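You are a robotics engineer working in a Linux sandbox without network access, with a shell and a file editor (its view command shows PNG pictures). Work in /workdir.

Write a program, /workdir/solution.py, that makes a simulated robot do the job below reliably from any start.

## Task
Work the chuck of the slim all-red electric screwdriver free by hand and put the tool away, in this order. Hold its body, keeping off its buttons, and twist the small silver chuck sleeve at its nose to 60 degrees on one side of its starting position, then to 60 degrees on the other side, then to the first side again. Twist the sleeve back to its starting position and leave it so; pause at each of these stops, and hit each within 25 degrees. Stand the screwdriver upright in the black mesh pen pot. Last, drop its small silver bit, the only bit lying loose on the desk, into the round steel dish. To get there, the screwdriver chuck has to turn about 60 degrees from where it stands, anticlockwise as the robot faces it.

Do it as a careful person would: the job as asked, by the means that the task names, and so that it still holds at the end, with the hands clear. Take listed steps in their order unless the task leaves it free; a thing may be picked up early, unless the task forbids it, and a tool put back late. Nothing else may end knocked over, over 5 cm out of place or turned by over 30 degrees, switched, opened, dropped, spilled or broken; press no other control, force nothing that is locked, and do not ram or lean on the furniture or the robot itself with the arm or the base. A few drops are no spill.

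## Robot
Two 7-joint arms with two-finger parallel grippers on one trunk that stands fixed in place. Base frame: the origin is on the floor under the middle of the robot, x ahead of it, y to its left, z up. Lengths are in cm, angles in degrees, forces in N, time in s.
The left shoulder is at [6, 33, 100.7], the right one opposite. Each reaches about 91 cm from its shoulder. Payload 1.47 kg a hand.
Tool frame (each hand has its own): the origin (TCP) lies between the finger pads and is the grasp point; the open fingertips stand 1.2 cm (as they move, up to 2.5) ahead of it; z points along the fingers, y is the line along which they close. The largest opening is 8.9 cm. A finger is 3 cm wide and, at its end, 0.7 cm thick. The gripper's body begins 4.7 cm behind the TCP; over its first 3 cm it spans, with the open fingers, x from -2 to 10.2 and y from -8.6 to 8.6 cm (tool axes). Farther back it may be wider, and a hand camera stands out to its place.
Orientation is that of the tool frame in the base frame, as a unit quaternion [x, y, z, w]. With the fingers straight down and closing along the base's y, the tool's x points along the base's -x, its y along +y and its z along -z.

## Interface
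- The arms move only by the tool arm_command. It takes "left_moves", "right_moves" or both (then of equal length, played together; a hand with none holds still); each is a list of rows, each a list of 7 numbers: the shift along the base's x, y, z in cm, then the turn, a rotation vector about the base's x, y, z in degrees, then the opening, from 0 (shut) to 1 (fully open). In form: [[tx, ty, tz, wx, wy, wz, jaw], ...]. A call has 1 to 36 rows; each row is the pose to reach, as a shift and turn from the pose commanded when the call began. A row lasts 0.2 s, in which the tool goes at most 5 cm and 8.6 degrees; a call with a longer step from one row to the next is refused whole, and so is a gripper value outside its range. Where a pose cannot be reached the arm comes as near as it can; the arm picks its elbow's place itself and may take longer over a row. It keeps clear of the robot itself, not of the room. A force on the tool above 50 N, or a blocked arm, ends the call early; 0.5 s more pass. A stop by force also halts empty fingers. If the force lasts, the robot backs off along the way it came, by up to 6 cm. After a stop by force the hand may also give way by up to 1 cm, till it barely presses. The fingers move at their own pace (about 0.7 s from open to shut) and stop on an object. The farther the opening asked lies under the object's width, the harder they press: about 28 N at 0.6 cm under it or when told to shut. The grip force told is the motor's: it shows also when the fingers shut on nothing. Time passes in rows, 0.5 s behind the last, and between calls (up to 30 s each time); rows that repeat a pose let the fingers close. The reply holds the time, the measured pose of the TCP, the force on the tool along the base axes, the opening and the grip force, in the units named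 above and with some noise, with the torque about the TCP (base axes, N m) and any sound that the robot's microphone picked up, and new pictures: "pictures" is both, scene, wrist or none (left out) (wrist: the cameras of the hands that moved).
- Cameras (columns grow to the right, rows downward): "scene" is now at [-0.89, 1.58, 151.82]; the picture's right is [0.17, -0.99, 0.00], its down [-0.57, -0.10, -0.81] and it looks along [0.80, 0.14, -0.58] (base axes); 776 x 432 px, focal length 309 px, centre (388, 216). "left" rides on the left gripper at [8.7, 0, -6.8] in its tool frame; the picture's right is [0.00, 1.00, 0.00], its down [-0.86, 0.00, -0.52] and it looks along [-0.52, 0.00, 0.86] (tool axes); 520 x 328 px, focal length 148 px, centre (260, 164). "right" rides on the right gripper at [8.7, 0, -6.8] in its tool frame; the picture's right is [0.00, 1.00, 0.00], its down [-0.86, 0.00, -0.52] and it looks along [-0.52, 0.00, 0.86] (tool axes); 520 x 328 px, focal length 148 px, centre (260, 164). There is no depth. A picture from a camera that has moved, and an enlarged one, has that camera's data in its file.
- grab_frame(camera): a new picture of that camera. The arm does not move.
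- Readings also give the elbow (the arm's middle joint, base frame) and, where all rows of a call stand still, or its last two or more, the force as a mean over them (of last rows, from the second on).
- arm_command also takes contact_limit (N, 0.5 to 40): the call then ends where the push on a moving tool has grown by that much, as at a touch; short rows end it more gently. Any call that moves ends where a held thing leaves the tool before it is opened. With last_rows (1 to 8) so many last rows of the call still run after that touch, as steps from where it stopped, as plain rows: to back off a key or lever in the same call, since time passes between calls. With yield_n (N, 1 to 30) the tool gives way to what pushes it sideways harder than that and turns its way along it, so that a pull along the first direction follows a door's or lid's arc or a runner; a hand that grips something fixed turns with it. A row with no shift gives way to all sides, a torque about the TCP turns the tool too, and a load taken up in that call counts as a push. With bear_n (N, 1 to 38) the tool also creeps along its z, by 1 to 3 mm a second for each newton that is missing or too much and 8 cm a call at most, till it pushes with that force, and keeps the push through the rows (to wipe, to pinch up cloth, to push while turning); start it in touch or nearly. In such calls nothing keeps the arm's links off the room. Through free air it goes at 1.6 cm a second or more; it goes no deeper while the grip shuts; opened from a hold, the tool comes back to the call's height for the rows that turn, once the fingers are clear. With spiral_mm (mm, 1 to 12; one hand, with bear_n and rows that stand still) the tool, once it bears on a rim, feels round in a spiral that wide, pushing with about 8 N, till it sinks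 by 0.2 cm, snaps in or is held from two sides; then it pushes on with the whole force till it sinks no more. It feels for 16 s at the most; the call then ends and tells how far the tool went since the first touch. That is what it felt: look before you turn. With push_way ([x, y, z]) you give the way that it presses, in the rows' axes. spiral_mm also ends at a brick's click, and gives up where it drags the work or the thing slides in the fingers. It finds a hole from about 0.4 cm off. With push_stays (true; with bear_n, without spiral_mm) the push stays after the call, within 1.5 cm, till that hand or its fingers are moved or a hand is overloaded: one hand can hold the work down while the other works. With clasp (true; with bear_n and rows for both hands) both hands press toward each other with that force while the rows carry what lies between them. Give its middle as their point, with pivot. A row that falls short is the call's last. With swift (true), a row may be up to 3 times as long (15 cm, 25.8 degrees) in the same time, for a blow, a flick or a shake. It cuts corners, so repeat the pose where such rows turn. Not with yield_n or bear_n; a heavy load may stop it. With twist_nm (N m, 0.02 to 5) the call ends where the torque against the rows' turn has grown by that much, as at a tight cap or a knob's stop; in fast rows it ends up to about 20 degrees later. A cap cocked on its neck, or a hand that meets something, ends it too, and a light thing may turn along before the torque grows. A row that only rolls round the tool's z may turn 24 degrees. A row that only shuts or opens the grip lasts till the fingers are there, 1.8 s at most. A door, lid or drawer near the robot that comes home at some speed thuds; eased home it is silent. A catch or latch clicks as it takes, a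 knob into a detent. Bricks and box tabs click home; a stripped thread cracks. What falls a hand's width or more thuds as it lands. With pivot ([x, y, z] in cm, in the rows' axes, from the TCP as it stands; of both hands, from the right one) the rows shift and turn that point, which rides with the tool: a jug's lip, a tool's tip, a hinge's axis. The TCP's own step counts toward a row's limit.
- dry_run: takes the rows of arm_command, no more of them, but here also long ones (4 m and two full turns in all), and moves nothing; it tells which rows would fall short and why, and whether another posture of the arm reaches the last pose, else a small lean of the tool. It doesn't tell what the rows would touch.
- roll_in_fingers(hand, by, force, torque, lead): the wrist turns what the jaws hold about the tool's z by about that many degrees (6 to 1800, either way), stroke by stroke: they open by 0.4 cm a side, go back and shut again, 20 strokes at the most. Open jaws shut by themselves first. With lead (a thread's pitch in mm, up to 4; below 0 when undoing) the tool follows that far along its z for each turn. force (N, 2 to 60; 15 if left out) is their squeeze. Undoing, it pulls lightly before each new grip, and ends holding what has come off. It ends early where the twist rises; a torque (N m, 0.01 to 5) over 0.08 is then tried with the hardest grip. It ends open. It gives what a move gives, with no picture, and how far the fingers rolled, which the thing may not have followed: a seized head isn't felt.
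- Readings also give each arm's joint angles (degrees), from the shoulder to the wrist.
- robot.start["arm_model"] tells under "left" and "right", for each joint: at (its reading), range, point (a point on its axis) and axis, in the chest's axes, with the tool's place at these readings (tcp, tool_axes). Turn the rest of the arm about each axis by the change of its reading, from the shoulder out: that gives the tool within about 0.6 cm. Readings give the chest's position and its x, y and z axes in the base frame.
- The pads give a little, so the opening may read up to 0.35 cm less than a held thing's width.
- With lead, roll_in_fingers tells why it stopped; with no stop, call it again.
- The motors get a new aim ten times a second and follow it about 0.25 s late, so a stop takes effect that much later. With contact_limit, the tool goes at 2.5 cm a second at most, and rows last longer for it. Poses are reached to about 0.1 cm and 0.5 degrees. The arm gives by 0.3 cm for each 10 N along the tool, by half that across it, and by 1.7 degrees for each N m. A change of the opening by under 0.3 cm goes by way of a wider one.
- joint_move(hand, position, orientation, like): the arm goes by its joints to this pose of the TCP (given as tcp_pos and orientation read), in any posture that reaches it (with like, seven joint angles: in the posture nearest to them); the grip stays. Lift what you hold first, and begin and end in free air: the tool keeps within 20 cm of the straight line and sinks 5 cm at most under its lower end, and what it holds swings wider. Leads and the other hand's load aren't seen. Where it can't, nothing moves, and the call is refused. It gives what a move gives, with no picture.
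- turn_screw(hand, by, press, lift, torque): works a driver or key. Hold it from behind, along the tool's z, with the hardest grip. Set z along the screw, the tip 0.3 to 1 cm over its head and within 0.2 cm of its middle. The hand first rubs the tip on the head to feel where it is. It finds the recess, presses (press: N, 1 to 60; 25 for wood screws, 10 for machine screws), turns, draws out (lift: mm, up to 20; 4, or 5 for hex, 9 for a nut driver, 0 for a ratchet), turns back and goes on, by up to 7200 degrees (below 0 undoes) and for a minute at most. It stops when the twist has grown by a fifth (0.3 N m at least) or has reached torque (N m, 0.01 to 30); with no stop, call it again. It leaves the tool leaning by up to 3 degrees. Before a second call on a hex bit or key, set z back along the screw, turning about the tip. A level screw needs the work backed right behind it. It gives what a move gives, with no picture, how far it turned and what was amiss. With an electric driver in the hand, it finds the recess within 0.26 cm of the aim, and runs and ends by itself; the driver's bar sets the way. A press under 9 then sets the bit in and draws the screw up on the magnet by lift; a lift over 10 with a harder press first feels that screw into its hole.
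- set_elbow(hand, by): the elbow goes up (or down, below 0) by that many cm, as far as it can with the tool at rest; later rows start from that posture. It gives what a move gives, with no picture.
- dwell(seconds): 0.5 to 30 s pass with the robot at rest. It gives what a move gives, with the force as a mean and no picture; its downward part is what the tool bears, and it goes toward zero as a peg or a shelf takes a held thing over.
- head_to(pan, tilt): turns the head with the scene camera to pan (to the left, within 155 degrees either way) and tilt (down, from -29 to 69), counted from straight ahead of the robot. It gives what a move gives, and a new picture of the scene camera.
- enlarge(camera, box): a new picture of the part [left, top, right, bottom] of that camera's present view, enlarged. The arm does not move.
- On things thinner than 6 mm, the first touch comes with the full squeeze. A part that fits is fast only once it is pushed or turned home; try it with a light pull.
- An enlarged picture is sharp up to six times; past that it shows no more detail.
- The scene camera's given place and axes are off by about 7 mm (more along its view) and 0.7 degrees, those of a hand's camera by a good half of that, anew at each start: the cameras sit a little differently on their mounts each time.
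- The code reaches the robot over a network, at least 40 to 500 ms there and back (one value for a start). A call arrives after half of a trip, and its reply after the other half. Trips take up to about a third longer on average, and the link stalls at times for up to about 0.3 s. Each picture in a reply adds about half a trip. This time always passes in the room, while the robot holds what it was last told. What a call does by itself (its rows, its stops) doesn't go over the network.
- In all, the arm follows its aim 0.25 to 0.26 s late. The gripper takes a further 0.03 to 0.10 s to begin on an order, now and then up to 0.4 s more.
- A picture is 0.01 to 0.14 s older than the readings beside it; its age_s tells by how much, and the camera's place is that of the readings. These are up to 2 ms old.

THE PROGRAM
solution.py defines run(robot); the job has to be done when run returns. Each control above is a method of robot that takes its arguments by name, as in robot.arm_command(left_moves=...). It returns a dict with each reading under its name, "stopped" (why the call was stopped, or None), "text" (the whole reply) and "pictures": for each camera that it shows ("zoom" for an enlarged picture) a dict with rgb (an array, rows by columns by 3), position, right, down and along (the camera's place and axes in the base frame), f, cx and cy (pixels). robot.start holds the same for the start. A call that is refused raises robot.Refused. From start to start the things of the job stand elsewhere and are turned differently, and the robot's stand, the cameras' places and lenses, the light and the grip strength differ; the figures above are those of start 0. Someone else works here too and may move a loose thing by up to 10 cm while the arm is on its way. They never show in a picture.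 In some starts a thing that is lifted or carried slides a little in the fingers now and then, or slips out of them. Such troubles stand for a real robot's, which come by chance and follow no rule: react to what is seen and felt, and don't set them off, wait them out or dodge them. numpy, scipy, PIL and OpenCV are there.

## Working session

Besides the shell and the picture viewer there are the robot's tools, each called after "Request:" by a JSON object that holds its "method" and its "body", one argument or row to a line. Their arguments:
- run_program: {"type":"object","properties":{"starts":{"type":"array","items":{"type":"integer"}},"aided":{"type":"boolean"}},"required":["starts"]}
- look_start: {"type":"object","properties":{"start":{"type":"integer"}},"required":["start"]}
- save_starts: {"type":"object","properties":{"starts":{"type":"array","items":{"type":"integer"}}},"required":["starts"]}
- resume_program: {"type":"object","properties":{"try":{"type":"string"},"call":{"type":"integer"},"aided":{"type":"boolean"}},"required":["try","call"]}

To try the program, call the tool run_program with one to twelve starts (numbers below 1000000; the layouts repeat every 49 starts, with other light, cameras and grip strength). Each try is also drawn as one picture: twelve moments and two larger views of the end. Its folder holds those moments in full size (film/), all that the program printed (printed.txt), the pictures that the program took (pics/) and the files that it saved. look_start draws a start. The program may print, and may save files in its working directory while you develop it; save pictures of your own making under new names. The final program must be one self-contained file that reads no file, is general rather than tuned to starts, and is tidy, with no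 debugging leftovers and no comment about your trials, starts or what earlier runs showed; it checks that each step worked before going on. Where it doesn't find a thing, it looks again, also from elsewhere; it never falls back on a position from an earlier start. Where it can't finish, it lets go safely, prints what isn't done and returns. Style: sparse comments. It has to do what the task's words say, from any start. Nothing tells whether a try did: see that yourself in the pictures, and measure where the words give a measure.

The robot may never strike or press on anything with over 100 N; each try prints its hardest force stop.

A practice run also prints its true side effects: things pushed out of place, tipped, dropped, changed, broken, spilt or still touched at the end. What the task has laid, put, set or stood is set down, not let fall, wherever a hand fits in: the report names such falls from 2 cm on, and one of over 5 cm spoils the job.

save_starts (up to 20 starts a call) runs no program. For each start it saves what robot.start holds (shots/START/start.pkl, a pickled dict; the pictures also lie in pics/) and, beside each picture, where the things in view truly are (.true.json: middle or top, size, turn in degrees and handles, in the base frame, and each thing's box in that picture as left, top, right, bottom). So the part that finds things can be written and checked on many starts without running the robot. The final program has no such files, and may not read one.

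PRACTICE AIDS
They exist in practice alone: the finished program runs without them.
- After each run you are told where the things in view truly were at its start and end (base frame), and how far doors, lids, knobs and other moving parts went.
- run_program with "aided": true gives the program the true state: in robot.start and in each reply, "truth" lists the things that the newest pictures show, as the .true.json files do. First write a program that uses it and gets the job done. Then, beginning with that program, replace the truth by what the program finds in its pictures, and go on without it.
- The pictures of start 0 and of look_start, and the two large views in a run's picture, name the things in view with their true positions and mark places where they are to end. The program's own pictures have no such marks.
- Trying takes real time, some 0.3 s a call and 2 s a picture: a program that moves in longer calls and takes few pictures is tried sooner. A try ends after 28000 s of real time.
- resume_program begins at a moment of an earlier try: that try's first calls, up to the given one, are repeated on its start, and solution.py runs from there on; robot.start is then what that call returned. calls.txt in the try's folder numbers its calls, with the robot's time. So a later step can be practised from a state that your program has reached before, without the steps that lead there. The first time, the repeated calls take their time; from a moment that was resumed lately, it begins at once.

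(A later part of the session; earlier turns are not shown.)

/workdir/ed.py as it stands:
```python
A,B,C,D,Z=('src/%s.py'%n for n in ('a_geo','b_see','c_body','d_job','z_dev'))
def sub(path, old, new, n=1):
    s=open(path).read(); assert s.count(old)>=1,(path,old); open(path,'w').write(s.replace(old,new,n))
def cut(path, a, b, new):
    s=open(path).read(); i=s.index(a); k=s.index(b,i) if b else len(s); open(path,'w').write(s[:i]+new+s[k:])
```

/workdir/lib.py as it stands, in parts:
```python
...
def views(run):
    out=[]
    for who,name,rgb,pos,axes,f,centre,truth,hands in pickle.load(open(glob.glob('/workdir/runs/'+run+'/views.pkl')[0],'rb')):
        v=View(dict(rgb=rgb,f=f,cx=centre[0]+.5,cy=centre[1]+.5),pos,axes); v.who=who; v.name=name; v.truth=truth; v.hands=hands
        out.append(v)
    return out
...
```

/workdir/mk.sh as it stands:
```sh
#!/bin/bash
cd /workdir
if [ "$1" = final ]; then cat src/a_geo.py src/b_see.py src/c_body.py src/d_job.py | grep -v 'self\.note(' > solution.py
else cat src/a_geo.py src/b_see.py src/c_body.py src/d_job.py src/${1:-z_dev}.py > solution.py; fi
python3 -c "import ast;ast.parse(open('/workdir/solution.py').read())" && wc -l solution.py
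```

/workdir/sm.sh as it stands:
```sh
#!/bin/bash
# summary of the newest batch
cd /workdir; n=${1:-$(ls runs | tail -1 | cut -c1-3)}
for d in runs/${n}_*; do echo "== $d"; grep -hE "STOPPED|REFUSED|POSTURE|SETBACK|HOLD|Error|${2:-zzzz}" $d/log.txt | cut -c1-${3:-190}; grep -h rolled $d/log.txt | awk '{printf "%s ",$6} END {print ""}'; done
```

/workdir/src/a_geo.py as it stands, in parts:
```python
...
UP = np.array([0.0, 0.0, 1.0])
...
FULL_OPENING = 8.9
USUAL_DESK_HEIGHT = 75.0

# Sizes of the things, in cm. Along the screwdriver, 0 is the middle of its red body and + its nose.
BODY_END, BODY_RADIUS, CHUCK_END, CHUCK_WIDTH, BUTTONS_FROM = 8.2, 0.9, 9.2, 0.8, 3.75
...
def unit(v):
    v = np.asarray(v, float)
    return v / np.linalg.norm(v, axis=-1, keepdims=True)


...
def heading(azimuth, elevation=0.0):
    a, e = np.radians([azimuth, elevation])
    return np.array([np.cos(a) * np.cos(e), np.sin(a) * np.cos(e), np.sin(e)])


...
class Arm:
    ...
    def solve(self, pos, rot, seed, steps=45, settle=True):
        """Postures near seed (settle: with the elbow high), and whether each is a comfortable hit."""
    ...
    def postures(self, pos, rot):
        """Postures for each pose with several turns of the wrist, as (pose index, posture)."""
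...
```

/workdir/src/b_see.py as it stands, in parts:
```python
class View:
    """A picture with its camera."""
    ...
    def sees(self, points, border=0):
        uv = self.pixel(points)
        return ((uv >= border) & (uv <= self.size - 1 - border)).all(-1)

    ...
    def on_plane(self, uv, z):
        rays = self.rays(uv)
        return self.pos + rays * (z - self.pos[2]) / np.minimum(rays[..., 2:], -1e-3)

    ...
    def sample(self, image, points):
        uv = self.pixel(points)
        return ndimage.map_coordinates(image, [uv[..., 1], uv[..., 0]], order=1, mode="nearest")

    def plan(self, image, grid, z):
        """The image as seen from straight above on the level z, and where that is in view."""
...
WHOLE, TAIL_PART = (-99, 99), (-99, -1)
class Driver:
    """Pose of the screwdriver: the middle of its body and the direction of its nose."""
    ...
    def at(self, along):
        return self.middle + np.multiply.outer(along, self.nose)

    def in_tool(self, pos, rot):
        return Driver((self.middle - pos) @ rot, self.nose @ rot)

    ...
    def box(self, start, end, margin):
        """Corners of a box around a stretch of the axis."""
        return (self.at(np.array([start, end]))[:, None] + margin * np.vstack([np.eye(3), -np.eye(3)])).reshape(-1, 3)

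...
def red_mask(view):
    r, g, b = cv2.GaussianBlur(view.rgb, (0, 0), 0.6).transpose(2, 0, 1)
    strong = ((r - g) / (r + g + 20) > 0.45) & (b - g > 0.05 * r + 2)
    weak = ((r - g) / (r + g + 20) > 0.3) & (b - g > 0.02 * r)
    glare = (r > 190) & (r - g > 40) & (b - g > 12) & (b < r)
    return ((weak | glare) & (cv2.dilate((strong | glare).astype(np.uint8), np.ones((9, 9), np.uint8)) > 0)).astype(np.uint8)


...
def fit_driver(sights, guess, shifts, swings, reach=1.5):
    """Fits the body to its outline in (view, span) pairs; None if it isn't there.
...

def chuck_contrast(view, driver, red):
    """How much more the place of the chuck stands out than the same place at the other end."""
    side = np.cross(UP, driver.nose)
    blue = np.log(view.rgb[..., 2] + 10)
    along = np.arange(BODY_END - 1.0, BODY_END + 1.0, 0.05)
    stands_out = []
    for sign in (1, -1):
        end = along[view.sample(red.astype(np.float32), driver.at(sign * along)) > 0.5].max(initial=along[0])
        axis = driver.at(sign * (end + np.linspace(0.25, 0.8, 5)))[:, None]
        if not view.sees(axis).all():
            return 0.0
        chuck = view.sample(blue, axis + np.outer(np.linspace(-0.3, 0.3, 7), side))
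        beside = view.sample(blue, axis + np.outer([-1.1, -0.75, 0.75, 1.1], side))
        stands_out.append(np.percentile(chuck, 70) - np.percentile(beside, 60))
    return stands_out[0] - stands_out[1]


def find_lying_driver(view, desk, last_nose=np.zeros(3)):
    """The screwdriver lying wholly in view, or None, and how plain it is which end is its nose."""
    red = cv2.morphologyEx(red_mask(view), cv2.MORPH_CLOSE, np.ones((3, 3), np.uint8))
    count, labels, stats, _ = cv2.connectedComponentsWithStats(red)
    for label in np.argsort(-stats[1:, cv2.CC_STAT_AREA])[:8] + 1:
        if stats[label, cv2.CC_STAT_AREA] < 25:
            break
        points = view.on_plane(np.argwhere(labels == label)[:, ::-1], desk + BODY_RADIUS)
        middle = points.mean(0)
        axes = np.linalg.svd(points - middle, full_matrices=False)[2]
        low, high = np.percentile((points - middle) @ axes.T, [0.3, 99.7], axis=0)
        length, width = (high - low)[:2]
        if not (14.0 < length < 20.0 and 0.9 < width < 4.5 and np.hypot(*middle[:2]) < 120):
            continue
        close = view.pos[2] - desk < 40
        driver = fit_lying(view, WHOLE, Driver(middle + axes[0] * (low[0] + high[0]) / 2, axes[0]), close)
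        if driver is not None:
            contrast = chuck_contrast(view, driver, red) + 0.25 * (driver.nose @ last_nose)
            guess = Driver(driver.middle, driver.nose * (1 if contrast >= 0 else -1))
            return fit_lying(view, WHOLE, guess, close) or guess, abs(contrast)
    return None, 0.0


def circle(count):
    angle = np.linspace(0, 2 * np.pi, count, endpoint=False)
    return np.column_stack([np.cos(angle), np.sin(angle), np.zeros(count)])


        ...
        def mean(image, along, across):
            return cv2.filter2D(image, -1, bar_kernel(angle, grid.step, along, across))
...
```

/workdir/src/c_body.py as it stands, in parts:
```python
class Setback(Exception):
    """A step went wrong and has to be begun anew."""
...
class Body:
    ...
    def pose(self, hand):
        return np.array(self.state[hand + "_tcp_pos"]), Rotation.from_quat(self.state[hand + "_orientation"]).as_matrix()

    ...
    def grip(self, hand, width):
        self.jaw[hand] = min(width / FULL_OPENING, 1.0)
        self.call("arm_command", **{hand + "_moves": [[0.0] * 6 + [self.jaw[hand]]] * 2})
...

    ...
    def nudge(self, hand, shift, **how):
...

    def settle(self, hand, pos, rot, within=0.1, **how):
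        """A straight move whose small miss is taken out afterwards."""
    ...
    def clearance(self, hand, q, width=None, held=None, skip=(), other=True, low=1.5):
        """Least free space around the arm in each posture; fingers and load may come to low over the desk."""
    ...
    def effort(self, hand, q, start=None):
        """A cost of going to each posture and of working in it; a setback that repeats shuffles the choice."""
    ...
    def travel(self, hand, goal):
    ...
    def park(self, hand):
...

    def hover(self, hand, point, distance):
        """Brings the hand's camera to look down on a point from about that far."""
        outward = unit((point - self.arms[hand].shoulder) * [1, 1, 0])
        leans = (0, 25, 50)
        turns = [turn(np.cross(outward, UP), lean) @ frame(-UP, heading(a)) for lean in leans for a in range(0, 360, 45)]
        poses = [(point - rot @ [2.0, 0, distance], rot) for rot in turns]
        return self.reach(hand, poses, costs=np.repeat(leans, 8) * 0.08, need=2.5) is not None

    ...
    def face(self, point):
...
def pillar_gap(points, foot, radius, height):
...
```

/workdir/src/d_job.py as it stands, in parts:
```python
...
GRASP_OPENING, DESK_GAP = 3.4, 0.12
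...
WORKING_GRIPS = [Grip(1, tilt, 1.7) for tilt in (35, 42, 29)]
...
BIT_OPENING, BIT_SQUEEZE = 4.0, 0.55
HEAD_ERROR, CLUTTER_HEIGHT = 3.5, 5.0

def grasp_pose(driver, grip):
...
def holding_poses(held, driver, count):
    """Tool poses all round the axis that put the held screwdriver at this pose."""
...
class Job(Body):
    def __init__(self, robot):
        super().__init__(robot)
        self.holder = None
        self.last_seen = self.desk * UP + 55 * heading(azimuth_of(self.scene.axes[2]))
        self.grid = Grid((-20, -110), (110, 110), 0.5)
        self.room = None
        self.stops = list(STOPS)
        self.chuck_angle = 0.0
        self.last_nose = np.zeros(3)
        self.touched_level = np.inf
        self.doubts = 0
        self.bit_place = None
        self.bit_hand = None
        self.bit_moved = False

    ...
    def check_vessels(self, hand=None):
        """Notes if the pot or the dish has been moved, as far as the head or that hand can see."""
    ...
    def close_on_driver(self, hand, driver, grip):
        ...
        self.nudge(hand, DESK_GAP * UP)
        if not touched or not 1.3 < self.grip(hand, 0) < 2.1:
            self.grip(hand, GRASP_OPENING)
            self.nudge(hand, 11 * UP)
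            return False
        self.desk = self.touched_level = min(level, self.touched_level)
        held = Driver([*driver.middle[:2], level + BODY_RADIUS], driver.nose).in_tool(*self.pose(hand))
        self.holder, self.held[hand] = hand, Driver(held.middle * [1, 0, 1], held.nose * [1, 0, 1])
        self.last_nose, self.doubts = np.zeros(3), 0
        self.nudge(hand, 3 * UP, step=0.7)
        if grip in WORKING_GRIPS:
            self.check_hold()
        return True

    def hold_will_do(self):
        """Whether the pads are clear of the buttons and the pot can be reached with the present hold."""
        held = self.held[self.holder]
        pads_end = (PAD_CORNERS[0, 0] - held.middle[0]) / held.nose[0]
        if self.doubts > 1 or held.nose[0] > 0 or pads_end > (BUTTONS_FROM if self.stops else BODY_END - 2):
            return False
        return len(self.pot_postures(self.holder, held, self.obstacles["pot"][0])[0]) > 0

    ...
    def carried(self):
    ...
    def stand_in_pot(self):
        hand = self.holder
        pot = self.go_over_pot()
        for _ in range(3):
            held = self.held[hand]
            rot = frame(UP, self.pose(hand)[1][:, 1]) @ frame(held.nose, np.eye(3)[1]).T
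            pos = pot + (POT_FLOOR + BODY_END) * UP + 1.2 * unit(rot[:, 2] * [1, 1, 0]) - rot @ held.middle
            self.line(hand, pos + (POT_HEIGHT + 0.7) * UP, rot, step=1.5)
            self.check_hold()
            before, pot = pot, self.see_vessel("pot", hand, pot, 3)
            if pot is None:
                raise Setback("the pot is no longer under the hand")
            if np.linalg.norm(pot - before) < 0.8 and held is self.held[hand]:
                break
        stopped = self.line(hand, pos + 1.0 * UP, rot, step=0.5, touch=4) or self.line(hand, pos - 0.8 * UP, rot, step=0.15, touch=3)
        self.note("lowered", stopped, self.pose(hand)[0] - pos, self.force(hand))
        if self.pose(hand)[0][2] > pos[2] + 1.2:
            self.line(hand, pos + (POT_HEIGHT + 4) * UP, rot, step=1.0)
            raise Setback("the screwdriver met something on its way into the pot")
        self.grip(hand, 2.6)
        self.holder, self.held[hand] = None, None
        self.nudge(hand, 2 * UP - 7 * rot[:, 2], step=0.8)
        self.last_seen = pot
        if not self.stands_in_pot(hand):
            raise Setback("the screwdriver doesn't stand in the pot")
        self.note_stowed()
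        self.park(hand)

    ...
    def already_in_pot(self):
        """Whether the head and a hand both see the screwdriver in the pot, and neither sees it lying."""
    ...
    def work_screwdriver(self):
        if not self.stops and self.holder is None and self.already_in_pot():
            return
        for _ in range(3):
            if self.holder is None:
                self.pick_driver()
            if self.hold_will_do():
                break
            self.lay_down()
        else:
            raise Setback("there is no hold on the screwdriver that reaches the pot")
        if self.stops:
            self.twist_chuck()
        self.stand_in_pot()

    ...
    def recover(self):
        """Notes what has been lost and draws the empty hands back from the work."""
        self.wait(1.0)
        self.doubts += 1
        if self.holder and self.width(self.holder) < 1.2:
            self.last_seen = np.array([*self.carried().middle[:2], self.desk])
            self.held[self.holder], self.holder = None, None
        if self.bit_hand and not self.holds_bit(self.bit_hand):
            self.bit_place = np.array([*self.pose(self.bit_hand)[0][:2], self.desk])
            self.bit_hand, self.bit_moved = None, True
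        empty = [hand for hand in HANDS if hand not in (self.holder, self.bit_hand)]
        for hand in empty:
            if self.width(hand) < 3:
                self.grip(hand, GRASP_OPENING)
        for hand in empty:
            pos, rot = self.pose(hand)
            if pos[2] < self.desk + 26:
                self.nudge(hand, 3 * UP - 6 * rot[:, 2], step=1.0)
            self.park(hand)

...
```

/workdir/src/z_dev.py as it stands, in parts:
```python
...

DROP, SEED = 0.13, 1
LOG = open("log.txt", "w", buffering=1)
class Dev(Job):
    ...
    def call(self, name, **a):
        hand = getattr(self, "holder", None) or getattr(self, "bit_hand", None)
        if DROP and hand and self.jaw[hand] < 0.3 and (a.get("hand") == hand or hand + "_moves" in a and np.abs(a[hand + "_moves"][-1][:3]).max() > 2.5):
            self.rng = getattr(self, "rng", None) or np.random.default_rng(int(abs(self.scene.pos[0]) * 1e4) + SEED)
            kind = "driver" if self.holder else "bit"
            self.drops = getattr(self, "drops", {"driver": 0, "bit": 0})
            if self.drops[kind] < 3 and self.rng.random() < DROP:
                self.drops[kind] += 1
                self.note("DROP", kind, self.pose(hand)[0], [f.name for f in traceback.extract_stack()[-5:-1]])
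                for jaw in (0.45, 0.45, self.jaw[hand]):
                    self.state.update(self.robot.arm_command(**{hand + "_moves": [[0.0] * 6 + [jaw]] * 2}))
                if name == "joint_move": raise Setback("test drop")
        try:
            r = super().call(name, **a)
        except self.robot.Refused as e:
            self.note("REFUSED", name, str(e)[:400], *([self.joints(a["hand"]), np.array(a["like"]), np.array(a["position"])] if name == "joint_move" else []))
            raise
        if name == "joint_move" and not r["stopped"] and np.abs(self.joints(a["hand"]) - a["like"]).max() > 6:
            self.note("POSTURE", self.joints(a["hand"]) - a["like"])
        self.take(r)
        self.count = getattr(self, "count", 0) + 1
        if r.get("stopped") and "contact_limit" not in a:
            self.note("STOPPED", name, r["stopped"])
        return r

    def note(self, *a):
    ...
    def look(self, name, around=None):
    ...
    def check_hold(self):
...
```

```bash
cd /workdir; ./sm.sh 028 'TRUTH|DROP|lay|end=-1' 135 | grep -v "test drop" | sed "s/\['work_screwdriver', //; s/('fitted cr.*//"
```

```text
== runs/028_start20
60.2 -60.1 59.9 0.1 
== runs/028_start25
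45 t=66 STOPPED joint_move stopped (left hand): the held thing left the tool; the commanded pose is now the measured one
45 t=66 SETBACK the left arm was stopped (left hand): the held thing left the tool; the commanded pose is now the measured one [('left'
48 t=68 TRUTH ('red elect', [62.1, -4.3, 75.9], 0, -151.0) 
80 t=116 SETBACK the screwdriver slipped out [('left', 3.4, array([ 30.  ,  55.  , 107.69])), ('right', 0.26, array([60.54, -5.22, 81.0
83 t=118 TRUTH ('red elect', [62.2, -4.5, 75.9], 0, -152.0) 
150 t=228 DROP driver [58.2   1.06 86.01] ['<genexpr>', 'carry', '<genexpr>', 'swing']
153 t=237 TRUTH ('red elect', [59.9, 0.1, 83.2], 90, -120.0) 
164 t=250 HOLD MOVED 1.14 {'middle': array([ 1.2 , -0.02,  3.59]), 'nose': array([-0.83,  0.01, -0.56])}
59.6 -60.2 59.4 -0.4 
== runs/028_start26
43 t=51 REFUSED joint_move it found no way there; nothing moved [   9.8   11.    17.   133.7   78.    15.3 -109.5] [ 16.16  16.47  10.5
84 t=126 DROP driver [ 54.01 -20.62  99.52] ['<genexpr>', 'carry', '<genexpr>', 'swing']
87 t=132 TRUTH ('red elect', [54.2, -18.2, 83.2], 90, 16.0) 
125 t=189 POSTURE [ 8.59  0.17 -8.47 -0.27 -0.1   0.15  0.26]
192 t=279 SETBACK the screwdriver was not found [('left', 3.38, array([ 29.92,  55.02, 107.68])), ('right', 3.39, array([ 29.95, -55.02
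194 t=281 TRUTH ('red elect', [54.2, -18.2, 83.2], 90, 16.0) 
231 t=332 POSTURE [ 8.29  0.19 -8.27 -0.28  0.05  0.2  -0.19]
251 t=361 POSTURE [-6.35  0.19  6.67 -0.33 -0.9   0.34  0.73]
298 t=425 SETBACK the screwdriver was not found [('left', 3.38, array([ 29.93,  55.08, 107.7 ])), ('right', 3.39, array([ 29.95, -55.  
300 t=427 TRUTH ('red elect', [54.2, -18.2, 83.2], 90, 16.0) 
335 t=482 POSTURE [ 8.44 -0.05 -8.17 -0.02  0.   -0.05  0.11]
403 t=584 SETBACK the screwdriver was not found [('left', 3.38, array([ 30.04,  55.01, 107.68])), ('right', 3.39, array([ 29.97, -54.98
405 t=586 TRUTH ('red elect', [54.2, -18.2, 83.2], 90, 16.0) 
59.9 -60.3 59.2 -0.5 
== runs/028_start30
42 t=48 STOPPED joint_move stopped (right hand): the held thing left the tool; the commanded pose is now the measured one
42 t=48 SETBACK the right arm was stopped (right hand): the held thing left the tool; the commanded pose is now the measured one [('lef
45 t=50 TRUTH ('red elect', [56.1, -2.5, 75.9], 0, -162.0) 
74 t=89 STOPPED arm_command stopped in row 5 (right hand): the held thing left the tool; the commanded pose is now the measured one
74 t=89 SETBACK the screwdriver slipped out [('left', 8.86, array([ 30.01,  55.03, 107.71])), ('right', 0.01, array([54.38, -3.11, 81.1
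77 t=91 TRUTH ('red elect', [56.1, -2.6, 75.9], 0, -163.0) 
146 t=198 REFUSED joint_move it found no way there; nothing moved [ 52.2  16.3  -3.9 128.8  68.8 -15.3 131.5] [ 17.49  16.3    9.27 118
148 t=200 STOPPED joint_move stopped (right hand): the held thing left the tool; the commanded pose is now the measured one
148 t=200 SETBACK the right arm was stopped (right hand): the held thing left the tool; the commanded pose is now the measured one [('l
151 t=202 TRUTH ('red elect', [58.7, 7.6, 75.9], 0, 48.0) 
192 t=247 DROP driver [59.97  8.92 80.9 ] ['<genexpr>', 'carry', '<genexpr>', 'swing']
195 t=255 TRUTH ('red elect', [58.7, 7.5, 75.9], 0, 48.0) 
234 t=303 STOPPED joint_move stopped (left hand): the held thing left the tool; the commanded pose is now the measured one
234 t=303 SETBACK the left arm was stopped (left hand): the held thing left the tool; the commanded pose is now the measured one [('lef
237 t=304 TRUTH ('red elect', [22.9, -32.2, 0.9], 180, 23.0) 
323 t=423 SETBACK the screwdriver was not found [('left', 3.38, array([ 29.94,  55.04, 107.73])), ('right', 3.4, array([ 30.03, -55.  ,
325 t=425 TRUTH ('red elect', [22.9, -32.2, 0.9], 180, 23.0) 
381 t=499 POSTURE [ 7.22 -0.42 -7.3   0.33 -0.2  -0.24  0.  ]
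408 t=536 SETBACK the screwdriver was not found [('left', 3.38, array([ 29.92,  55.09, 107.7 ])), ('right', 3.4, array([ 29.93, -55.02,
410 t=538 TRUTH ('red elect', [22.9, -32.2, 0.9], 180, 23.0) 
493 t=670 SETBACK the screwdriver was not found [('left', 3.38, array([ 30.07,  55.04, 107.73])), ('right', 3.4, array([ 30.04, -55.  ,
495 t=671 TRUTH ('red elect', [22.9, -32.2, 0.9], 180, 23.0) 
60.2 -60.1 60.5 -0.2 
== runs/028_start34
88 t=111 DROP driver [ 55.83 -21.33  97.99] ['<genexpr>', 'carry', '<genexpr>', 'swing']
91 t=117 TRUTH ('red elect', [56.6, -23.1, 83.2], 90, 54.0) 
193 t=237 SETBACK the screwdriver was not found [('left', 3.0, array([ 30.13,  54.94, 107.74])), ('right', 3.38, array([ 29.93, -55.05,
195 t=239 TRUTH ('red elect', [56.6, -23.1, 83.2], 90, 54.0) 
294 t=352 SETBACK the screwdriver was not found [('left', 3.0, array([ 30.05,  55.02, 107.7 ])), ('right', 3.38, array([ 29.93, -55.03,
296 t=354 TRUTH ('red elect', [56.6, -23.1, 83.2], 90, 54.0) 
308 t=369 POSTURE [-8.52  0.15  8.91 -0.14 -0.71  0.19  0.59]
395 t=481 SETBACK the screwdriver was not found [('left', 3.0, array([ 29.89,  55.09, 107.68])), ('right', 3.38, array([ 29.92, -55.  ,
397 t=483 TRUTH ('red elect', [56.6, -23.1, 83.2], 90, 54.0) 
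59.7 -59.9 59.6 0.4 
== runs/028_start35
43 t=49 REFUSED joint_move it found no way there; nothing moved [ 13.8  27.3   6.5 127.3 -38.3 -25.1 -73.1] [   5.66   33.03    5.56  1
126 t=164 DROP bit [56.73 15.04 84.46] ['reach', 'travel', '<genexpr>', 'swing']
129 t=169 TRUTH ('red elect', [65.8, -21.7, 83.6], 90, -13.0) 
160 t=206 DROP bit [58.44 13.43 77.49] ['pick_bit', 'close_on_bit', 'nudge', 'line']
60.0 -60.3 60.1 -0.2 
== runs/028_start36
70 t=102 POSTURE [ 7.6  -0.02 -7.38  0.11 -0.35 -0.14  0.27]
78 t=109 DROP driver [ 63.13 -15.89  97.91] ['<genexpr>', 'carry', '<genexpr>', 'swing']
81 t=115 TRUTH ('red elect', [65.2, -16.4, 83.2], 90, -49.0) 
112 t=153 POSTURE [-5.73  0.16  6.02 -0.25 -1.77  0.48  1.37]
142 t=189 SETBACK the screwdriver is out of reach [('left', 3.37, array([ 30.01,  54.91, 107.74])), ('right', 3.37, array([ 29.97, -55.
144 t=192 TRUTH ('red elect', [65.2, -16.4, 83.2], 90, -49.0) 
163 t=211 POSTURE [-6.36  0.08  6.48 -0.2  -0.89  0.11  0.52]
180 t=230 POSTURE [ 9.46  0.17 -8.87 -0.18 -1.05  0.11  0.77]
253 t=323 SETBACK the screwdriver was not found [('left', 3.37, array([ 29.95,  55.01, 107.68])), ('right', 3.37, array([ 29.96, -55.05
255 t=324 TRUTH ('red elect', [65.2, -16.4, 83.2], 90, -49.0) 
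274 t=346 POSTURE [-6.66  0.08  6.68 -0.2  -0.99  0.41  0.72]
289 t=359 SETBACK the screwdriver is out of reach [('left', 3.37, array([ 30.02,  54.99, 107.71])), ('right', 3.37, array([ 30.08, -54.
291 t=362 TRUTH ('red elect', [65.2, -16.4, 83.2], 90, -49.0) 
310 t=385 POSTURE [-9.47  0.21  9.68 -0.24 -1.59  0.42  1.21]
400 t=507 SETBACK the screwdriver was not found [('left', 3.37, array([ 29.94,  55.04, 107.73])), ('right', 3.37, array([ 29.92, -55.05
402 t=509 TRUTH ('red elect', [65.2, -16.4, 83.2], 90, -49.0) 
436 t=550 SETBACK the screwdriver is out of reach [('left', 3.37, array([ 30.02,  55.02, 107.67])), ('right', 3.37, array([ 29.97, -55.
438 t=553 TRUTH ('red elect', [65.2, -16.4, 83.2], 90, -49.0) 
60.0 -59.6 60.0 0.5 
== runs/028_start37
120 t=214 DROP bit [61.68 14.9  77.49] ['pick_bit', 'close_on_bit', 'nudge', 'line']
124 t=223 DROP bit [59.14 28.13 84.67] ['attempt', 'stow_bit', 'lower_bit', 'line']
126 t=235 SETBACK the bit slipped out [('left', 2.22, array([59.16, 28.14, 79.32])), ('right', 2.58, array([ 30.04, -55.03, 107.75]))]
129 t=237 TRUTH ('red elect', [72.6, -8.7, 83.6], 90, 98.0) 
60.1 -60.0 59.6 0.2 
```

```bash
cd /workdir && grep -E "grip|touch|hold|picked|STOPPED|carry|station|DROP|lay" runs/028_start30/log.txt | cut -c1-125 | head -50; grep "234 t" runs/028_start30/log.txt | tail -1 | cut -c130-300; sed -n 228,242p runs/028_start30/calls.txt; echo; grep -E "grip|touch|hold|picked|STOPPED|carry|DROP|lay" runs/028_start25/log.txt | cut -c1-125 | head -24
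```

```text
28 t=25 grip right Grip(end=1, tilt=35, along=1.7) 2.98 True
36 t=40 touch level 74.98 seen 75.14
40 t=44 hold w=1.80 mid [ 0.15  0.05 -0.02]
40 t=44 picked right
40 t=44 carry 4
42 t=48 STOPPED joint_move stopped (right hand): the held thing left the tool; the commanded pose is now the measured one
62 t=70 grip right Grip(end=1, tilt=35, along=1.7) 2.59 True
71 t=85 touch level 74.99 seen 75.21
74 t=89 STOPPED arm_command stopped in row 5 (right hand): the held thing left the tool; the commanded pose is now the measur
94 t=111 grip right Grip(end=1, tilt=35, along=1.7) 2.62 True
104 t=127 touch level 75.0 seen 75.2
108 t=131 hold w=1.80 mid [ 0.09 -0.01 -0.  ]
108 t=131 picked right
108 t=131 carry 3
111 t=140 station 0 4.79 [ 61.45  34.81  -3.59 117.7   81.24 -43.39 146.64] [ 33.94  23.19   0.03  79.14  -0.01  77.67 -86.02
112 t=140 hold w=1.80 mid [0.02 0.04 0.06]
145 t=194 carry 6
148 t=200 STOPPED joint_move stopped (right hand): the held thing left the tool; the commanded pose is now the measured one
175 t=228 grip left Grip(end=1, tilt=35, along=1.7) 2.13 True
184 t=244 touch level 75.0 seen 75.18
188 t=247 hold w=1.82 mid [ 0.    0.01 -0.09]
188 t=247 picked left
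192 t=247 carry 3
192 t=247 DROP driver [59.97  8.92 80.9 ] ['<genexpr>', 'carry', '<genexpr>', 'swing']
216 t=276 grip left Grip(end=1, tilt=35, along=1.7) 2.12 True
224 t=290 touch level 74.98 seen 75.11
228 t=294 hold w=1.81 mid [-0.   -0.09 -0.05]
228 t=294 picked left
232 t=294 carry 3
234 t=303 STOPPED joint_move stopped (left hand): the held thing left the tool; the commanded pose is now the measured one
[('left', 0.01, array([ 50.88, -23.51,  98.03])), ('right', 3.4, array([ 29.99, -54.97, 107.69]))]
228 291.2 s arm_command
229 292.7 s arm_command
230 294.4 s arm_command
231 294.5 s enlarge
232 294.9 s enlarge
233 295.3 s enlarge
234 295.6 s enlarge
235 296.1 s enlarge
236 300.4 s joint_move
237 302.7 s joint_move
238 304.4 s dwell
239 304.6 s grab_frame
240 304.8 s grab_frame
241 306.6 s dwell
242 308.1 s arm_command

27 t=33 grip left Grip(end=1, tilt=35, along=1.7) 1.39 True
37 t=52 touch level 74.98 seen 75.25
41 t=56 hold w=1.80 mid [-0.05 -0.02 -0.08]
41 t=56 picked left
41 t=56 carry 5
45 t=66 STOPPED joint_move stopped (left hand): the held thing left the tool; the commanded pose is now the measured one
68 t=90 grip right Grip(end=1, tilt=35, along=1.7) 1.76 True
77 t=111 touch level 75.0 seen 75.12
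101 t=140 grip right Grip(end=1, tilt=35, along=1.7) 1.74 True
109 t=157 touch level 75.0 seen 75.13
113 t=162 hold w=1.82 mid [ 0.01  0.01 -0.03]
113 t=162 picked right
113 t=162 carry 4
118 t=169 hold w=1.82 mid [ 0.03 -0.02 -0.03]
150 t=228 carry 4
150 t=228 DROP driver [58.2   1.06 86.01] ['<genexpr>', 'carry', '<genexpr>', 'swing']
159 t=242 carry 4
164 t=250 hold w=1.79 mid [ 0.08 -0.32 -0.19]
168 t=253 hold w=1.79 mid [ 0.13 -0.36 -0.24]
233 t=346 dish touch True [-0.08  0.02  0.07] 2.79
```

```bash
cd /workdir && python3 - <<'EOF'
exec(open('ed.py').read())
cut(B,'def find_lying_driver(','        middle = points.mean(0)\n        axes = np.linalg.svd(points - middle, full_matrices=False)[2]\n        low, high','''def red_patches(view):
    """The pixels of the largest red patches."""
    _, labels, stats, _ = cv2.connectedComponentsWithStats(cv2.morphologyEx(red_mask(view), cv2.MORPH_CLOSE, np.ones((3, 3), np.uint8)))
    largest = np.argsort(-stats[1:, cv2.CC_STAT_AREA])[:8] + 1
    return [np.argwhere(labels == label)[:, ::-1] for label in largest if stats[label, cv2.CC_STAT_AREA] >= 25]


def fit_standing(view, span, guess):
    return fit_driver([(view, span)], guess, np.eye(3)[:2], np.empty((0, 3)), reach=HEAD_ERROR)


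def find_standing_driver(view, desk):
    """The screwdriver standing on its tail, seen from above, or None."""
    for uv in red_patches(view):
        tops = view.on_plane(uv, desk + 2 * BODY_END)
        outward = unit((tops.mean(0) - view.pos) * [1, 1, 0])
        reaches = tops @ outward
        if np.ptp(reaches) > 5:
            driver = fit_standing(view, WHOLE, Driver(tops[reaches.argmax()] - BODY_RADIUS * outward - BODY_END * UP, UP))
            if driver is not None:
                return driver
    return None


def find_lying_driver(view, desk, last_nose=np.zeros(3)):
    """The screwdriver lying wholly in view, or None, and how plain it is which end is its nose."""
    for uv in red_patches(view):
        points = view.on_plane(uv, desk + BODY_RADIUS)
''')
sub(B,'chuck_contrast(view, driver, red) + 0.25','chuck_contrast(view, driver) + 0.25')
sub(B,'def chuck_contrast(view, driver, red):','def chuck_contrast(view, driver):')
sub(B,'''    blue = np.log(view.rgb[..., 2] + 10)
''','''    red, blue = red_mask(view).astype(np.float32), np.log(view.rgb[..., 2] + 10)
''')
sub(B,'view.sample(red.astype(np.float32), driver.at(sign * along))','view.sample(red, driver.at(sign * along))')
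sub(D,'HEAD_ERROR, CLUTTER_HEIGHT = 3.5, 5.0','CLUTTER_HEIGHT = 5.0')
sub(A,'USUAL_DESK_HEIGHT = 75.0\n','USUAL_DESK_HEIGHT = 75.0\nHEAD_ERROR = 3.5\n')
sub(D,'''    def hold_will_do(self):''','''    def go_beside(self, driver, held):
        """Brings a hand to the side of the standing screwdriver; which one, or None."""
        pos, rot = holding_poses(held, driver, 18)
        plans = []
        for hand, arm in self.arms.items():
            index, q = arm.postures(pos, rot)
            if len(q):
                back, good = arm.solve(pos[index] - 10 * unit(rot[index, :, 2] * [1, 1, 0]), rot[index], q, steps=25, settle=False)
                room = np.minimum(*(self.clearance(hand, p, GRASP_OPENING, other=False) for p in (q, back)))
                cost = self.effort(hand, q) + self.effort(hand, back, back) + 2 * np.clip(3 - room, 0, None)
                plans += [(cost[k], hand, back[k]) for k in np.flatnonzero(good & (room > 0))]
        self.obstacles["standing"] = (driver.at(-BODY_END), HEAD_ERROR, BODY_END + CHUCK_END)
        try:
            return next((hand for _, hand, q in sorted(plans, key=lambda plan: plan[0])[:6] if self.travel(hand, q)), None)
        finally:
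            del self.obstacles["standing"]

    def pick_standing(self):
        """Takes the screwdriver if it has landed on its tail; whether it has."""
        self.face(self.last_seen)
        self.check_vessels()
        around = np.vstack([self.last_seen + 22 * circle(8) + z * UP for z in (0, 18)])
        driver = find_standing_driver(self.look("scene", around), self.desk)
        if driver is None:
            return False
        model = Driver(np.zeros(3), heading(0))
        held = model.in_tool(*grasp_pose(model, WORKING_GRIPS[0]))
        hand = self.go_beside(driver, held)
        self.note("standing", driver.middle, hand)
        if hand is None:
            return False
        self.grip(hand, 5.0)
        rot = self.pose(hand)[1]
        for back in (4, 0):
            driver = fit_standing(self.look(hand, driver.box(-BODY_END, 1, 4)), TAIL_PART, driver)
            self.note("standing", driver and driver.middle)
            if driver is None or pillar_gap(driver.middle, *self.obstacles["pot"]) < 0:
                self.draw_back(hand)
                return False
            if self.settle(hand, driver.middle - rot @ held.middle - back * unit(rot[:, 2] * [1, 1, 0]), rot, step=0.5, touch=3):
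                raise Setback("the hand met something beside the screwdriver")
        if not 1.3 < self.grip(hand, 0) < 2.1:
            raise Setback("the fingers missed the screwdriver")
        self.holder, self.held[hand], self.doubts = hand, held, 0
        self.nudge(hand, UP, step=0.5)
        self.check_hold()
        return True

    def hold_will_do(self):''')
sub(D,'''        if not self.stops and self.holder is None and self.already_in_pot():
            return
''','''        if self.holder is None and self.was_upright and not self.pick_standing() and not self.stops and self.already_in_pot():
            return
''')
sub(D,'''        self.doubts = 0
        self.bit_place''','''        self.doubts = 0
        self.was_upright = False
        self.bit_place''')
sub(D,'''            self.last_seen = np.array([*self.carried().middle[:2], self.desk])
''','''            self.last_seen, self.was_upright = np.array([*self.carried().middle[:2], self.desk]), self.carried().nose[2] > 0.6
''')
sub(D,'''        self.last_seen = pot
''','''        self.last_seen, self.was_upright = pot, True
''')
sub(D,'''        self.last_nose, self.doubts = np.zeros(3), 0
''','''        self.last_nose, self.doubts, self.was_upright = np.zeros(3), 0, False
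''')
sub(D,'''        for hand in empty:
            pos, rot = self.pose(hand)
            if pos[2] < self.desk + 26:
                self.nudge(hand, 3 * UP - 6 * rot[:, 2], step=1.0)
            self.park(hand)
''','''        for hand in empty:
            self.draw_back(hand)
''')
sub(C,'''    def hover(self, hand, point, distance):''','''    def draw_back(self, hand):
        pos, rot = self.pose(hand)
        if pos[2] < self.desk + 26:
            self.nudge(hand, 3 * UP - 6 * rot[:, 2], step=1.0)
        self.park(hand)

    def hover(self, hand, point, distance):''')
sub(Z,'''            if self.drops[kind] < 3 and self.rng.random() < DROP:''','''            upright = kind == "driver" and self.carried().nose[2] > 0.9 and self.carried().middle[2] > 85
            if self.drops[kind] < 3 and self.rng.random() < (DROP if not UPRIGHT else UPRIGHT * upright):''')
sub(Z,'DROP, SEED = 0.13, 1','DROP, SEED, UPRIGHT = 0.13, 1, 0.4')
EOF
./mk.sh; timeout 200 python3 t_drv.py; cat > t1.py <<'EOF'
exec(open('lib.py').read())
for run in ('028_start26','028_start34','028_start36'):
    n=0;seen=set()
    for who,name,rgb,pos,axes,f,centre,truth,hands in pickle.load(open('runs/%s/views.pkl'%run,'rb')):
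        t=truth.get('red electric screwdriver')
        if name=='scene' and t and abs(t['centre'][2]-83.2)<.1 and n<5:
            v=View(dict(rgb=rgb,f=f,cx=centre[0]+.5,cy=centre[1]+.5),pos,axes)
            if not v.sees(np.array(t['centre'])) or round(f) in seen: continue
            seen.add(round(f))
            d=find_standing_driver(v,75.); n+=1; print(run,who[-1],round(f),d and d.middle-t['centre'])
n=k=0
for run,i,name,rgb,pos,axes,f,centre,t in pickle.load(open('drv_cache.pkl','rb')):
    if name=='scene' and f>400:
        v=View(dict(rgb=rgb,f=f,cx=centre[0]+.5,cy=centre[1]+.5),pos,axes); n+=1; k+=find_standing_driver(v,75.) is not None
print('lying taken for standing',k,'of',n)
EOF
timeout 300 python3 t1.py
```

```text
1756 solution.py
scene wide 101 missed [] err [1.35 2.34 2.69] flipped [] weak 0
scene zoom 110 missed [] err [1.27 2.41 3.02] flipped [] weak 0
hand wide 67 missed [] err [0.1  0.18 0.38] flipped [] weak 0
hand zoom 71 missed [] err [0.08 0.17 0.2 ] flipped [] weak 0
028_start26 recover 264 [-1.36  0.42  0.  ]
028_start26 see_driver 1585 [-0.98  0.42  0.  ]
028_start26 stands_in_pot 1577 [-0.97  0.42  0.  ]
028_start34 recover 326 [-3.85 -1.04  0.  ]
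028_start34 see_driver 1958 [-4.12  0.23  0.  ]
028_start34 stands_in_pot 1855 [-4.13  0.22  0.  ]
028_start34 see_driver 1948 [-4.22 -0.18  0.  ]
028_start34 see_driver 1876 None
028_start36 recover 286 None
028_start36 see_driver 1717 [ 0.87 -0.34  0.  ]
028_start36 see_driver 1708 [ 0.98 -0.12  0.  ]
lying taken for standing 2 of 110
```

Request:
{"method": "run_program", "body": {
  "starts": [26,34,36,38,39,42],
  "aided": true
}}

```text
start 26: the program ran to its end; ended at 221 s after 156 calls; force stops 0; side effects: none; picture: runs/029_start26/film.png
truly, at the start (base frame, cm): red electric screwdriver middle [53.6, -8.0, 75.9], turned -120.0 degrees; pen pot top [53.0, -23.8, 75.4], turned -59.0 degrees; dish top [54.9, 32.3, 76.4], turned -3.0 degrees; pen pot middle [53.0, -23.8, 79.9], turned -59.0 degrees; steel parts dish middle [54.9, 32.3, 77.1], turned -3.0 degrees
truly, at the end (base frame, cm): red electric screwdriver middle [57.5, -17.4, 75.9], turned -83.0 degrees; pen pot top [53.0, -23.8, 75.4], turned -59.0 degrees; fitted cross bit middle [55.0, 32.5, 76.6], turned -91.0 degrees; dish top [54.9, 32.3, 76.4], turned -3.0 degrees
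truly, parts that move: screwdriver chuck turns from 0 (shut) to 360 (open) degrees: 0 at the start, -59.6 to 60.4 on the way, -1.7 at the end; screwdriver tighten button slides from 0 (shut) to 1 (open) mm: -0 at the start, -0 to -0 on the way, -0 at the end; screwdriver loosen button slides from 0 (shut) to 1 (open) mm: -0 at the start, -0 to -0 on the way, -0 at the end; keyboard enter key slides from 0 (shut) to 3 (open) mm: -0 at the start, -0 to -0 on the way, -0 at the end; mouse menu button slides from 0 (shut) to 1 (open) mm: -0 at the start, -0 to -0 on the way, -0 at the end; keyboard right arrow key slides from 0 (shut) to 3 (open) mm: -0 at the start, -0 to -0 on the way, -0 at the end; keyboard page down key slides from 0 (shut) to 3 (open) mm: -0 at the start, -0 to -0 on the way, -0 at the end; mouse main button slides from 0 (shut) to 1 (open) mm: -0 at the start, -0 to -0 on the way, -0 at the end
Setback: test drop.
Setback: test drop.
The chuck is worked free, the screwdriver stands in the pot and the bit lies in the dish.

start 34: the program ran to its end; ended at 258 s after 218 calls; force stops 0; side effects: none; picture: runs/029_start34/film.png
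truly, at the start (base frame, cm): red electric screwdriver middle [68.8, 3.8, 75.9], turned -152.0 degrees; pen pot top [59.9, -30.9, 75.4], turned 130.0 degrees; dish top [65.0, 42.1, 76.4], turned 13.0 degrees; steel parts dish middle [65.0, 42.1, 77.1], turned 13.0 degrees; pen pot middle [59.9, -30.9, 79.9], turned 130.0 degrees; drive adapter cable middle [80.7, 33.3, 75.5]
truly, at the end (base frame, cm): red electric screwdriver middle [55.2, -36.2, 83.2], turned 17.0 degrees; screwdriver chuck middle [55.2, -36.2, 91.9], turned to -4.6 degrees (shut 0.0, open 360.0); pen pot top [61.1, -35.2, 75.4], turned 148.0 degrees; fitted cross bit middle [65.1, 41.5, 76.6], turned -59.0 degrees; dish top [65.0, 42.1, 76.4], turned 13.0 degrees
truly, parts that move: screwdriver chuck turns from 0 (shut) to 360 (open) degrees: 0 at the start, -61.4 to 58.9 on the way, -4.6 at the end; screwdriver tighten button slides from 0 (shut) to 1 (open) mm: -0 at the start, -0 to -0 on the way, -0 at the end; screwdriver loosen button slides from 0 (shut) to 1 (open) mm: -0 at the start, -0 to -0 on the way, -0 at the end; keyboard second shift key slides from 0 (shut) to 3 (open) mm: -0 at the start, -0 to -0 on the way, -0 at the end; keyboard enter key slides from 0 (shut) to 3 (open) mm: -0 at the start, -0 to -0 on the way, -0 at the end; keyboard backspace key slides from 0 (shut) to 3 (open) mm: -0 at the start, -0 to -0 on the way, -0 at the end; keyboard space key slides from 0 (shut) to 3 (open) mm: -0 at the start, -0 to -0 on the way, -0 at the end; keyboard right arrow key slides from 0 (shut) to 3 (open) mm: -0 at the start, -0 to -0 on the way, -0 at the end
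Setback: test drop.
Setback: test drop.
Setback: test drop.
The chuck is worked free, the screwdriver stands in the pot and the bit lies in the dish.

start 36: the program ran to its end; ended at 483 s after 401 calls; force stops 0; side effects: marker was pushed out of place; picture: runs/029_start36/film.png
truly, at the start (base frame, cm): red electric screwdriver middle [66.7, -0.3, 75.9], turned 171.0 degrees; pen pot top [71.9, -20.3, 75.4], turned 21.0 degrees; dish top [64.0, 31.2, 76.4], turned -2.0 degrees; pen pot middle [71.9, -20.3, 79.9], turned 21.0 degrees; steel parts dish middle [64.0, 31.2, 77.1], turned -2.0 degrees
truly, at the end (base frame, cm): red electric screwdriver middle [72.7, -21.1, 83.6], turned 83.0 degrees; pen pot top [72.0, -20.7, 75.4], turned 22.0 degrees; fitted cross bit middle [64.0, 31.2, 76.6], turned -90.0 degrees; dish top [64.0, 31.2, 76.4], turned -2.0 degrees
truly, parts that move: screwdriver chuck turns from 0 (shut) to 360 (open) degrees: 0 at the start, -59 to 61.4 on the way, 1.1 at the end; screwdriver tighten button slides from 0 (shut) to 1 (open) mm: -0 at the start, -0 to -0 on the way, -0 at the end; screwdriver loosen button slides from 0 (shut) to 1 (open) mm: -0 at the start, -0 to -0 on the way, -0 at the end; mouse menu button slides from 0 (shut) to 1 (open) mm: -0 at the start, -0 to -0 on the way, -0 at the end; keyboard left arrow key slides from 0 (shut) to 3 (open) mm: -0 at the start, -0 to -0 on the way, -0 at the end; keyboard second control key slides from 0 (shut) to 3 (open) mm: -0 at the start, -0 to -0 on the way, -0 at the end; keyboard down arrow key slides from 0 (shut) to 3 (open) mm: -0 at the start, -0 to -0 on the way, -0 at the end; keyboard fn key slides from 0 (shut) to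 3 (open) mm: -0 at the start, -0 to -0 on the way, -0 at the end
Setback: test drop.
Setback: test drop.
Setback: test drop.
The chuck is worked free, the screwdriver stands in the pot and the bit lies in the dish.

start 38: the program ran to its end; ended at 201 s after 147 calls; force stops 0; side effects: none; picture: runs/029_start38/film.png
truly, at the start (base frame, cm): red electric screwdriver middle [58.0, -9.7, 75.9], turned 176.0 degrees; pen pot top [53.4, -25.1, 75.4], turned 147.0 degrees; dish top [59.6, 44.4, 76.4], turned -91.0 degrees; pen pot middle [53.4, -25.1, 79.9], turned 147.0 degrees; steel parts dish middle [59.6, 44.4, 77.1], turned -91.0 degrees
truly, at the end (base frame, cm): red electric screwdriver middle [55.3, -28.2, 83.6], turned -54.0 degrees; pen pot top [55.4, -29.7, 75.4], turned 149.0 degrees; fitted cross bit middle [60.3, 44.7, 76.6], turned -62.0 degrees; dish top [59.6, 44.4, 76.4], turned -91.0 degrees; steel parts dish middle [59.6, 44.4, 77.1], turned -91.0 degrees
truly, parts that move: screwdriver chuck turns from 0 (shut) to 360 (open) degrees: 0 at the start, -60 to 20345.6 on the way, 20345.6 at the end; screwdriver tighten button slides from 0 (shut) to 1 (open) mm: -0 at the start, -0 to -0 on the way, -0 at the end; screwdriver loosen button slides from 0 (shut) to 1 (open) mm: -0 at the start, -0 to -0 on the way, -0 at the end; keyboard second shift key slides from 0 (shut) to 3 (open) mm: -0 at the start, -0 to -0 on the way, -0 at the end; keyboard enter key slides from 0 (shut) to 3 (open) mm: -0 at the start, -0 to -0 on the way, -0 at the end; keyboard backslash key slides from 0 (shut) to 3 (open) mm: -0 at the start, -0 to -0 on the way, -0 at the end; mouse menu button slides from 0 (shut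) to 1 (open) mm: -0 at the start, -0 to -0 on the way, -0 at the end; mouse main button slides from 0 (shut) to 1 (open) mm: -0 at the start, -0 to -0 on the way, -0 at the end
The chuck is worked free, the screwdriver stands in the pot and the bit lies in the dish.

start 39: the program ran to its end; ended at 259 s after 170 calls; force stops 0; side effects: none; picture: runs/029_start39/film.png
truly, at the start (base frame, cm): red electric screwdriver middle [63.9, 9.4, 75.9], turned -162.0 degrees; pen pot top [59.3, -8.5, 75.4], turned -57.0 degrees; dish top [53.9, 42.9, 76.4], turned -68.0 degrees; pen pot middle [59.3, -8.5, 79.9], turned -57.0 degrees; marker pen middle [77.5, -21.0, 75.9], turned -84.0 degrees; steel parts dish middle [53.9, 42.9, 77.1], turned -68.0 degrees; black adapter plug middle [79.5, -5.6, 75.4], turned -160.0 degrees
truly, at the end (base frame, cm): red electric screwdriver middle [59.8, -9.6, 83.6], turned -82.0 degrees; screwdriver chuck middle [59.8, -9.6, 92.3], turned to -0.2 degrees (shut 0.0, open 360.0); pen pot top [59.3, -8.5, 75.4], turned -57.0 degrees; fitted cross bit middle [53.7, 43.0, 76.6], turned -61.0 degrees; dish top [53.9, 42.9, 76.4], turned -68.0 degrees; steel parts dish middle [53.9, 42.9, 77.1], turned -68.0 degrees
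truly, parts that move: screwdriver chuck turns from 0 (shut) to 360 (open) degrees: 0 at the start, -59.9 to 59.9 on the way, -0.2 at the end; screwdriver tighten button slides from 0 (shut) to 1 (open) mm: -0 at the start, -0 to -0 on the way, -0 at the end; screwdriver loosen button slides from 0 (shut) to 1 (open) mm: -0 at the start, -0 to -0 on the way, -0 at the end; keyboard second alt key slides from 0 (shut) to 3 (open) mm: -0 at the start, -0 to -0 on the way, -0 at the end; keyboard fn key slides from 0 (shut) to 3 (open) mm: -0 at the start, -0 to -0 on the way, -0 at the end; keyboard second control key slides from 0 (shut) to 3 (open) mm: -0 at the start, -0 to -0 on the way, -0 at the end; keyboard left arrow key slides from 0 (shut) to 3 (open) mm: -0 at the start, -0 to -0 on the way, -0 at the end; keyboard down arrow key slides from 0 (shut) to 3 (open) mm: -0 at the start, -0 to -0 on the way, -0 at the end
Setback: test drop.
The chuck is worked free, the screwdriver stands in the pot and the bit lies in the dish.

start 42: the program ran to its end; ended at 483 s after 327 calls; force stops 0; side effects: none; picture: runs/029_start42/film.png
truly, at the start (base frame, cm): red electric screwdriver middle [58.4, 5.5, 75.9], turned -133.0 degrees; pen pot top [59.2, -10.6, 75.4], turned -14.0 degrees; dish top [54.2, 42.5, 76.4], turned 161.0 degrees; steel parts dish middle [54.2, 42.5, 77.1], turned 161.0 degrees; drive adapter cable middle [70.7, 38.3, 75.5]; keyboard space key middle [76.5, 34.3, 77.1], slid to -0.0 (shut 0.0, open 0.3); keyboard second alt key middle [76.5, 27.4, 77.1], slid to -0.0 (shut 0.0, open 0.3); keyboard alt key middle [76.6, 41.4, 77.1], slid to -0.0 (shut 0.0, open 0.3); pen pot middle [59.2, -10.6, 79.9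], turned -14.0 degrees; keyboard fn key middle [76.5, 25.5, 77.1], slid to -0.0 (shut 0.0, open 0.3); keyboard v key middle [78.4, 36.4, 77.2], slid to -0.0 (shut 0.0, open 0.3); keyboard c key middle [78.5, 38.3, 77.2], slid to -0.0 (shut 0.0, open 0.3); keyboard comma key middle [78.4, 28.8, 77.2], slid to -0.0 (shut 0.0, open 0.3); keyboard sys key middle [76.6, 43.8, 77.1], slid to -0.0 (shut 0.0, open 0.3); keyboard second control key middle [76.4, 23.6, 77.1], slid to -0.0 (shut 0.0, open 0.3); keyboard full stop key middle [78.4, 26.9, 77.2], slid to -0.0 (shut 0.0, open 0.3)
truly, at the end (base frame, cm): red electric screwdriver middle [61.7, -11.8, 83.6], turned 6.0 degrees; fitted cross bit middle [54.3, 42.4, 76.6], turned -61.0 degrees; dish top [54.2, 42.5, 76.4], turned 161.0 degrees; steel parts dish middle [54.2, 42.5, 77.1], turned 161.0 degrees
truly, parts that move: keyboard space key slides from 0 (shut) to 3 (open) mm: -0 at the start, -0 to -0 on the way, -0 at the end; keyboard second alt key slides from 0 (shut) to 3 (open) mm: -0 at the start, -0 to -0 on the way, -0 at the end; keyboard alt key slides from 0 (shut) to 3 (open) mm: -0 at the start, -0 to -0 on the way, -0 at the end; keyboard fn key slides from 0 (shut) to 3 (open) mm: -0 at the start, -0 to -0 on the way, -0 at the end; keyboard v key slides from 0 (shut) to 3 (open) mm: -0 at the start, -0 to -0 on the way, -0 at the end; keyboard c key slides from 0 (shut) to 3 (open) mm: -0 at the start, -0 to -0 on the way, -0 at the end; keyboard comma key slides from 0 (shut) to 3 (open) mm: -0 at the start, -0 to -0 on the way, -0 at the end; keyboard sys key slides from 0 (shut) to 3 (open) mm: -0 at the start, -0 to -0 on the way, -0 at the end
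Setback: test drop.
Setback: the screwdriver slipped out.
Setback: the pot is out of reach.
Setback: the pot is out of reach.
Setback: test drop.
The chuck is worked free, the screwdriver stands in the pot and the bit lies in the dish.
```

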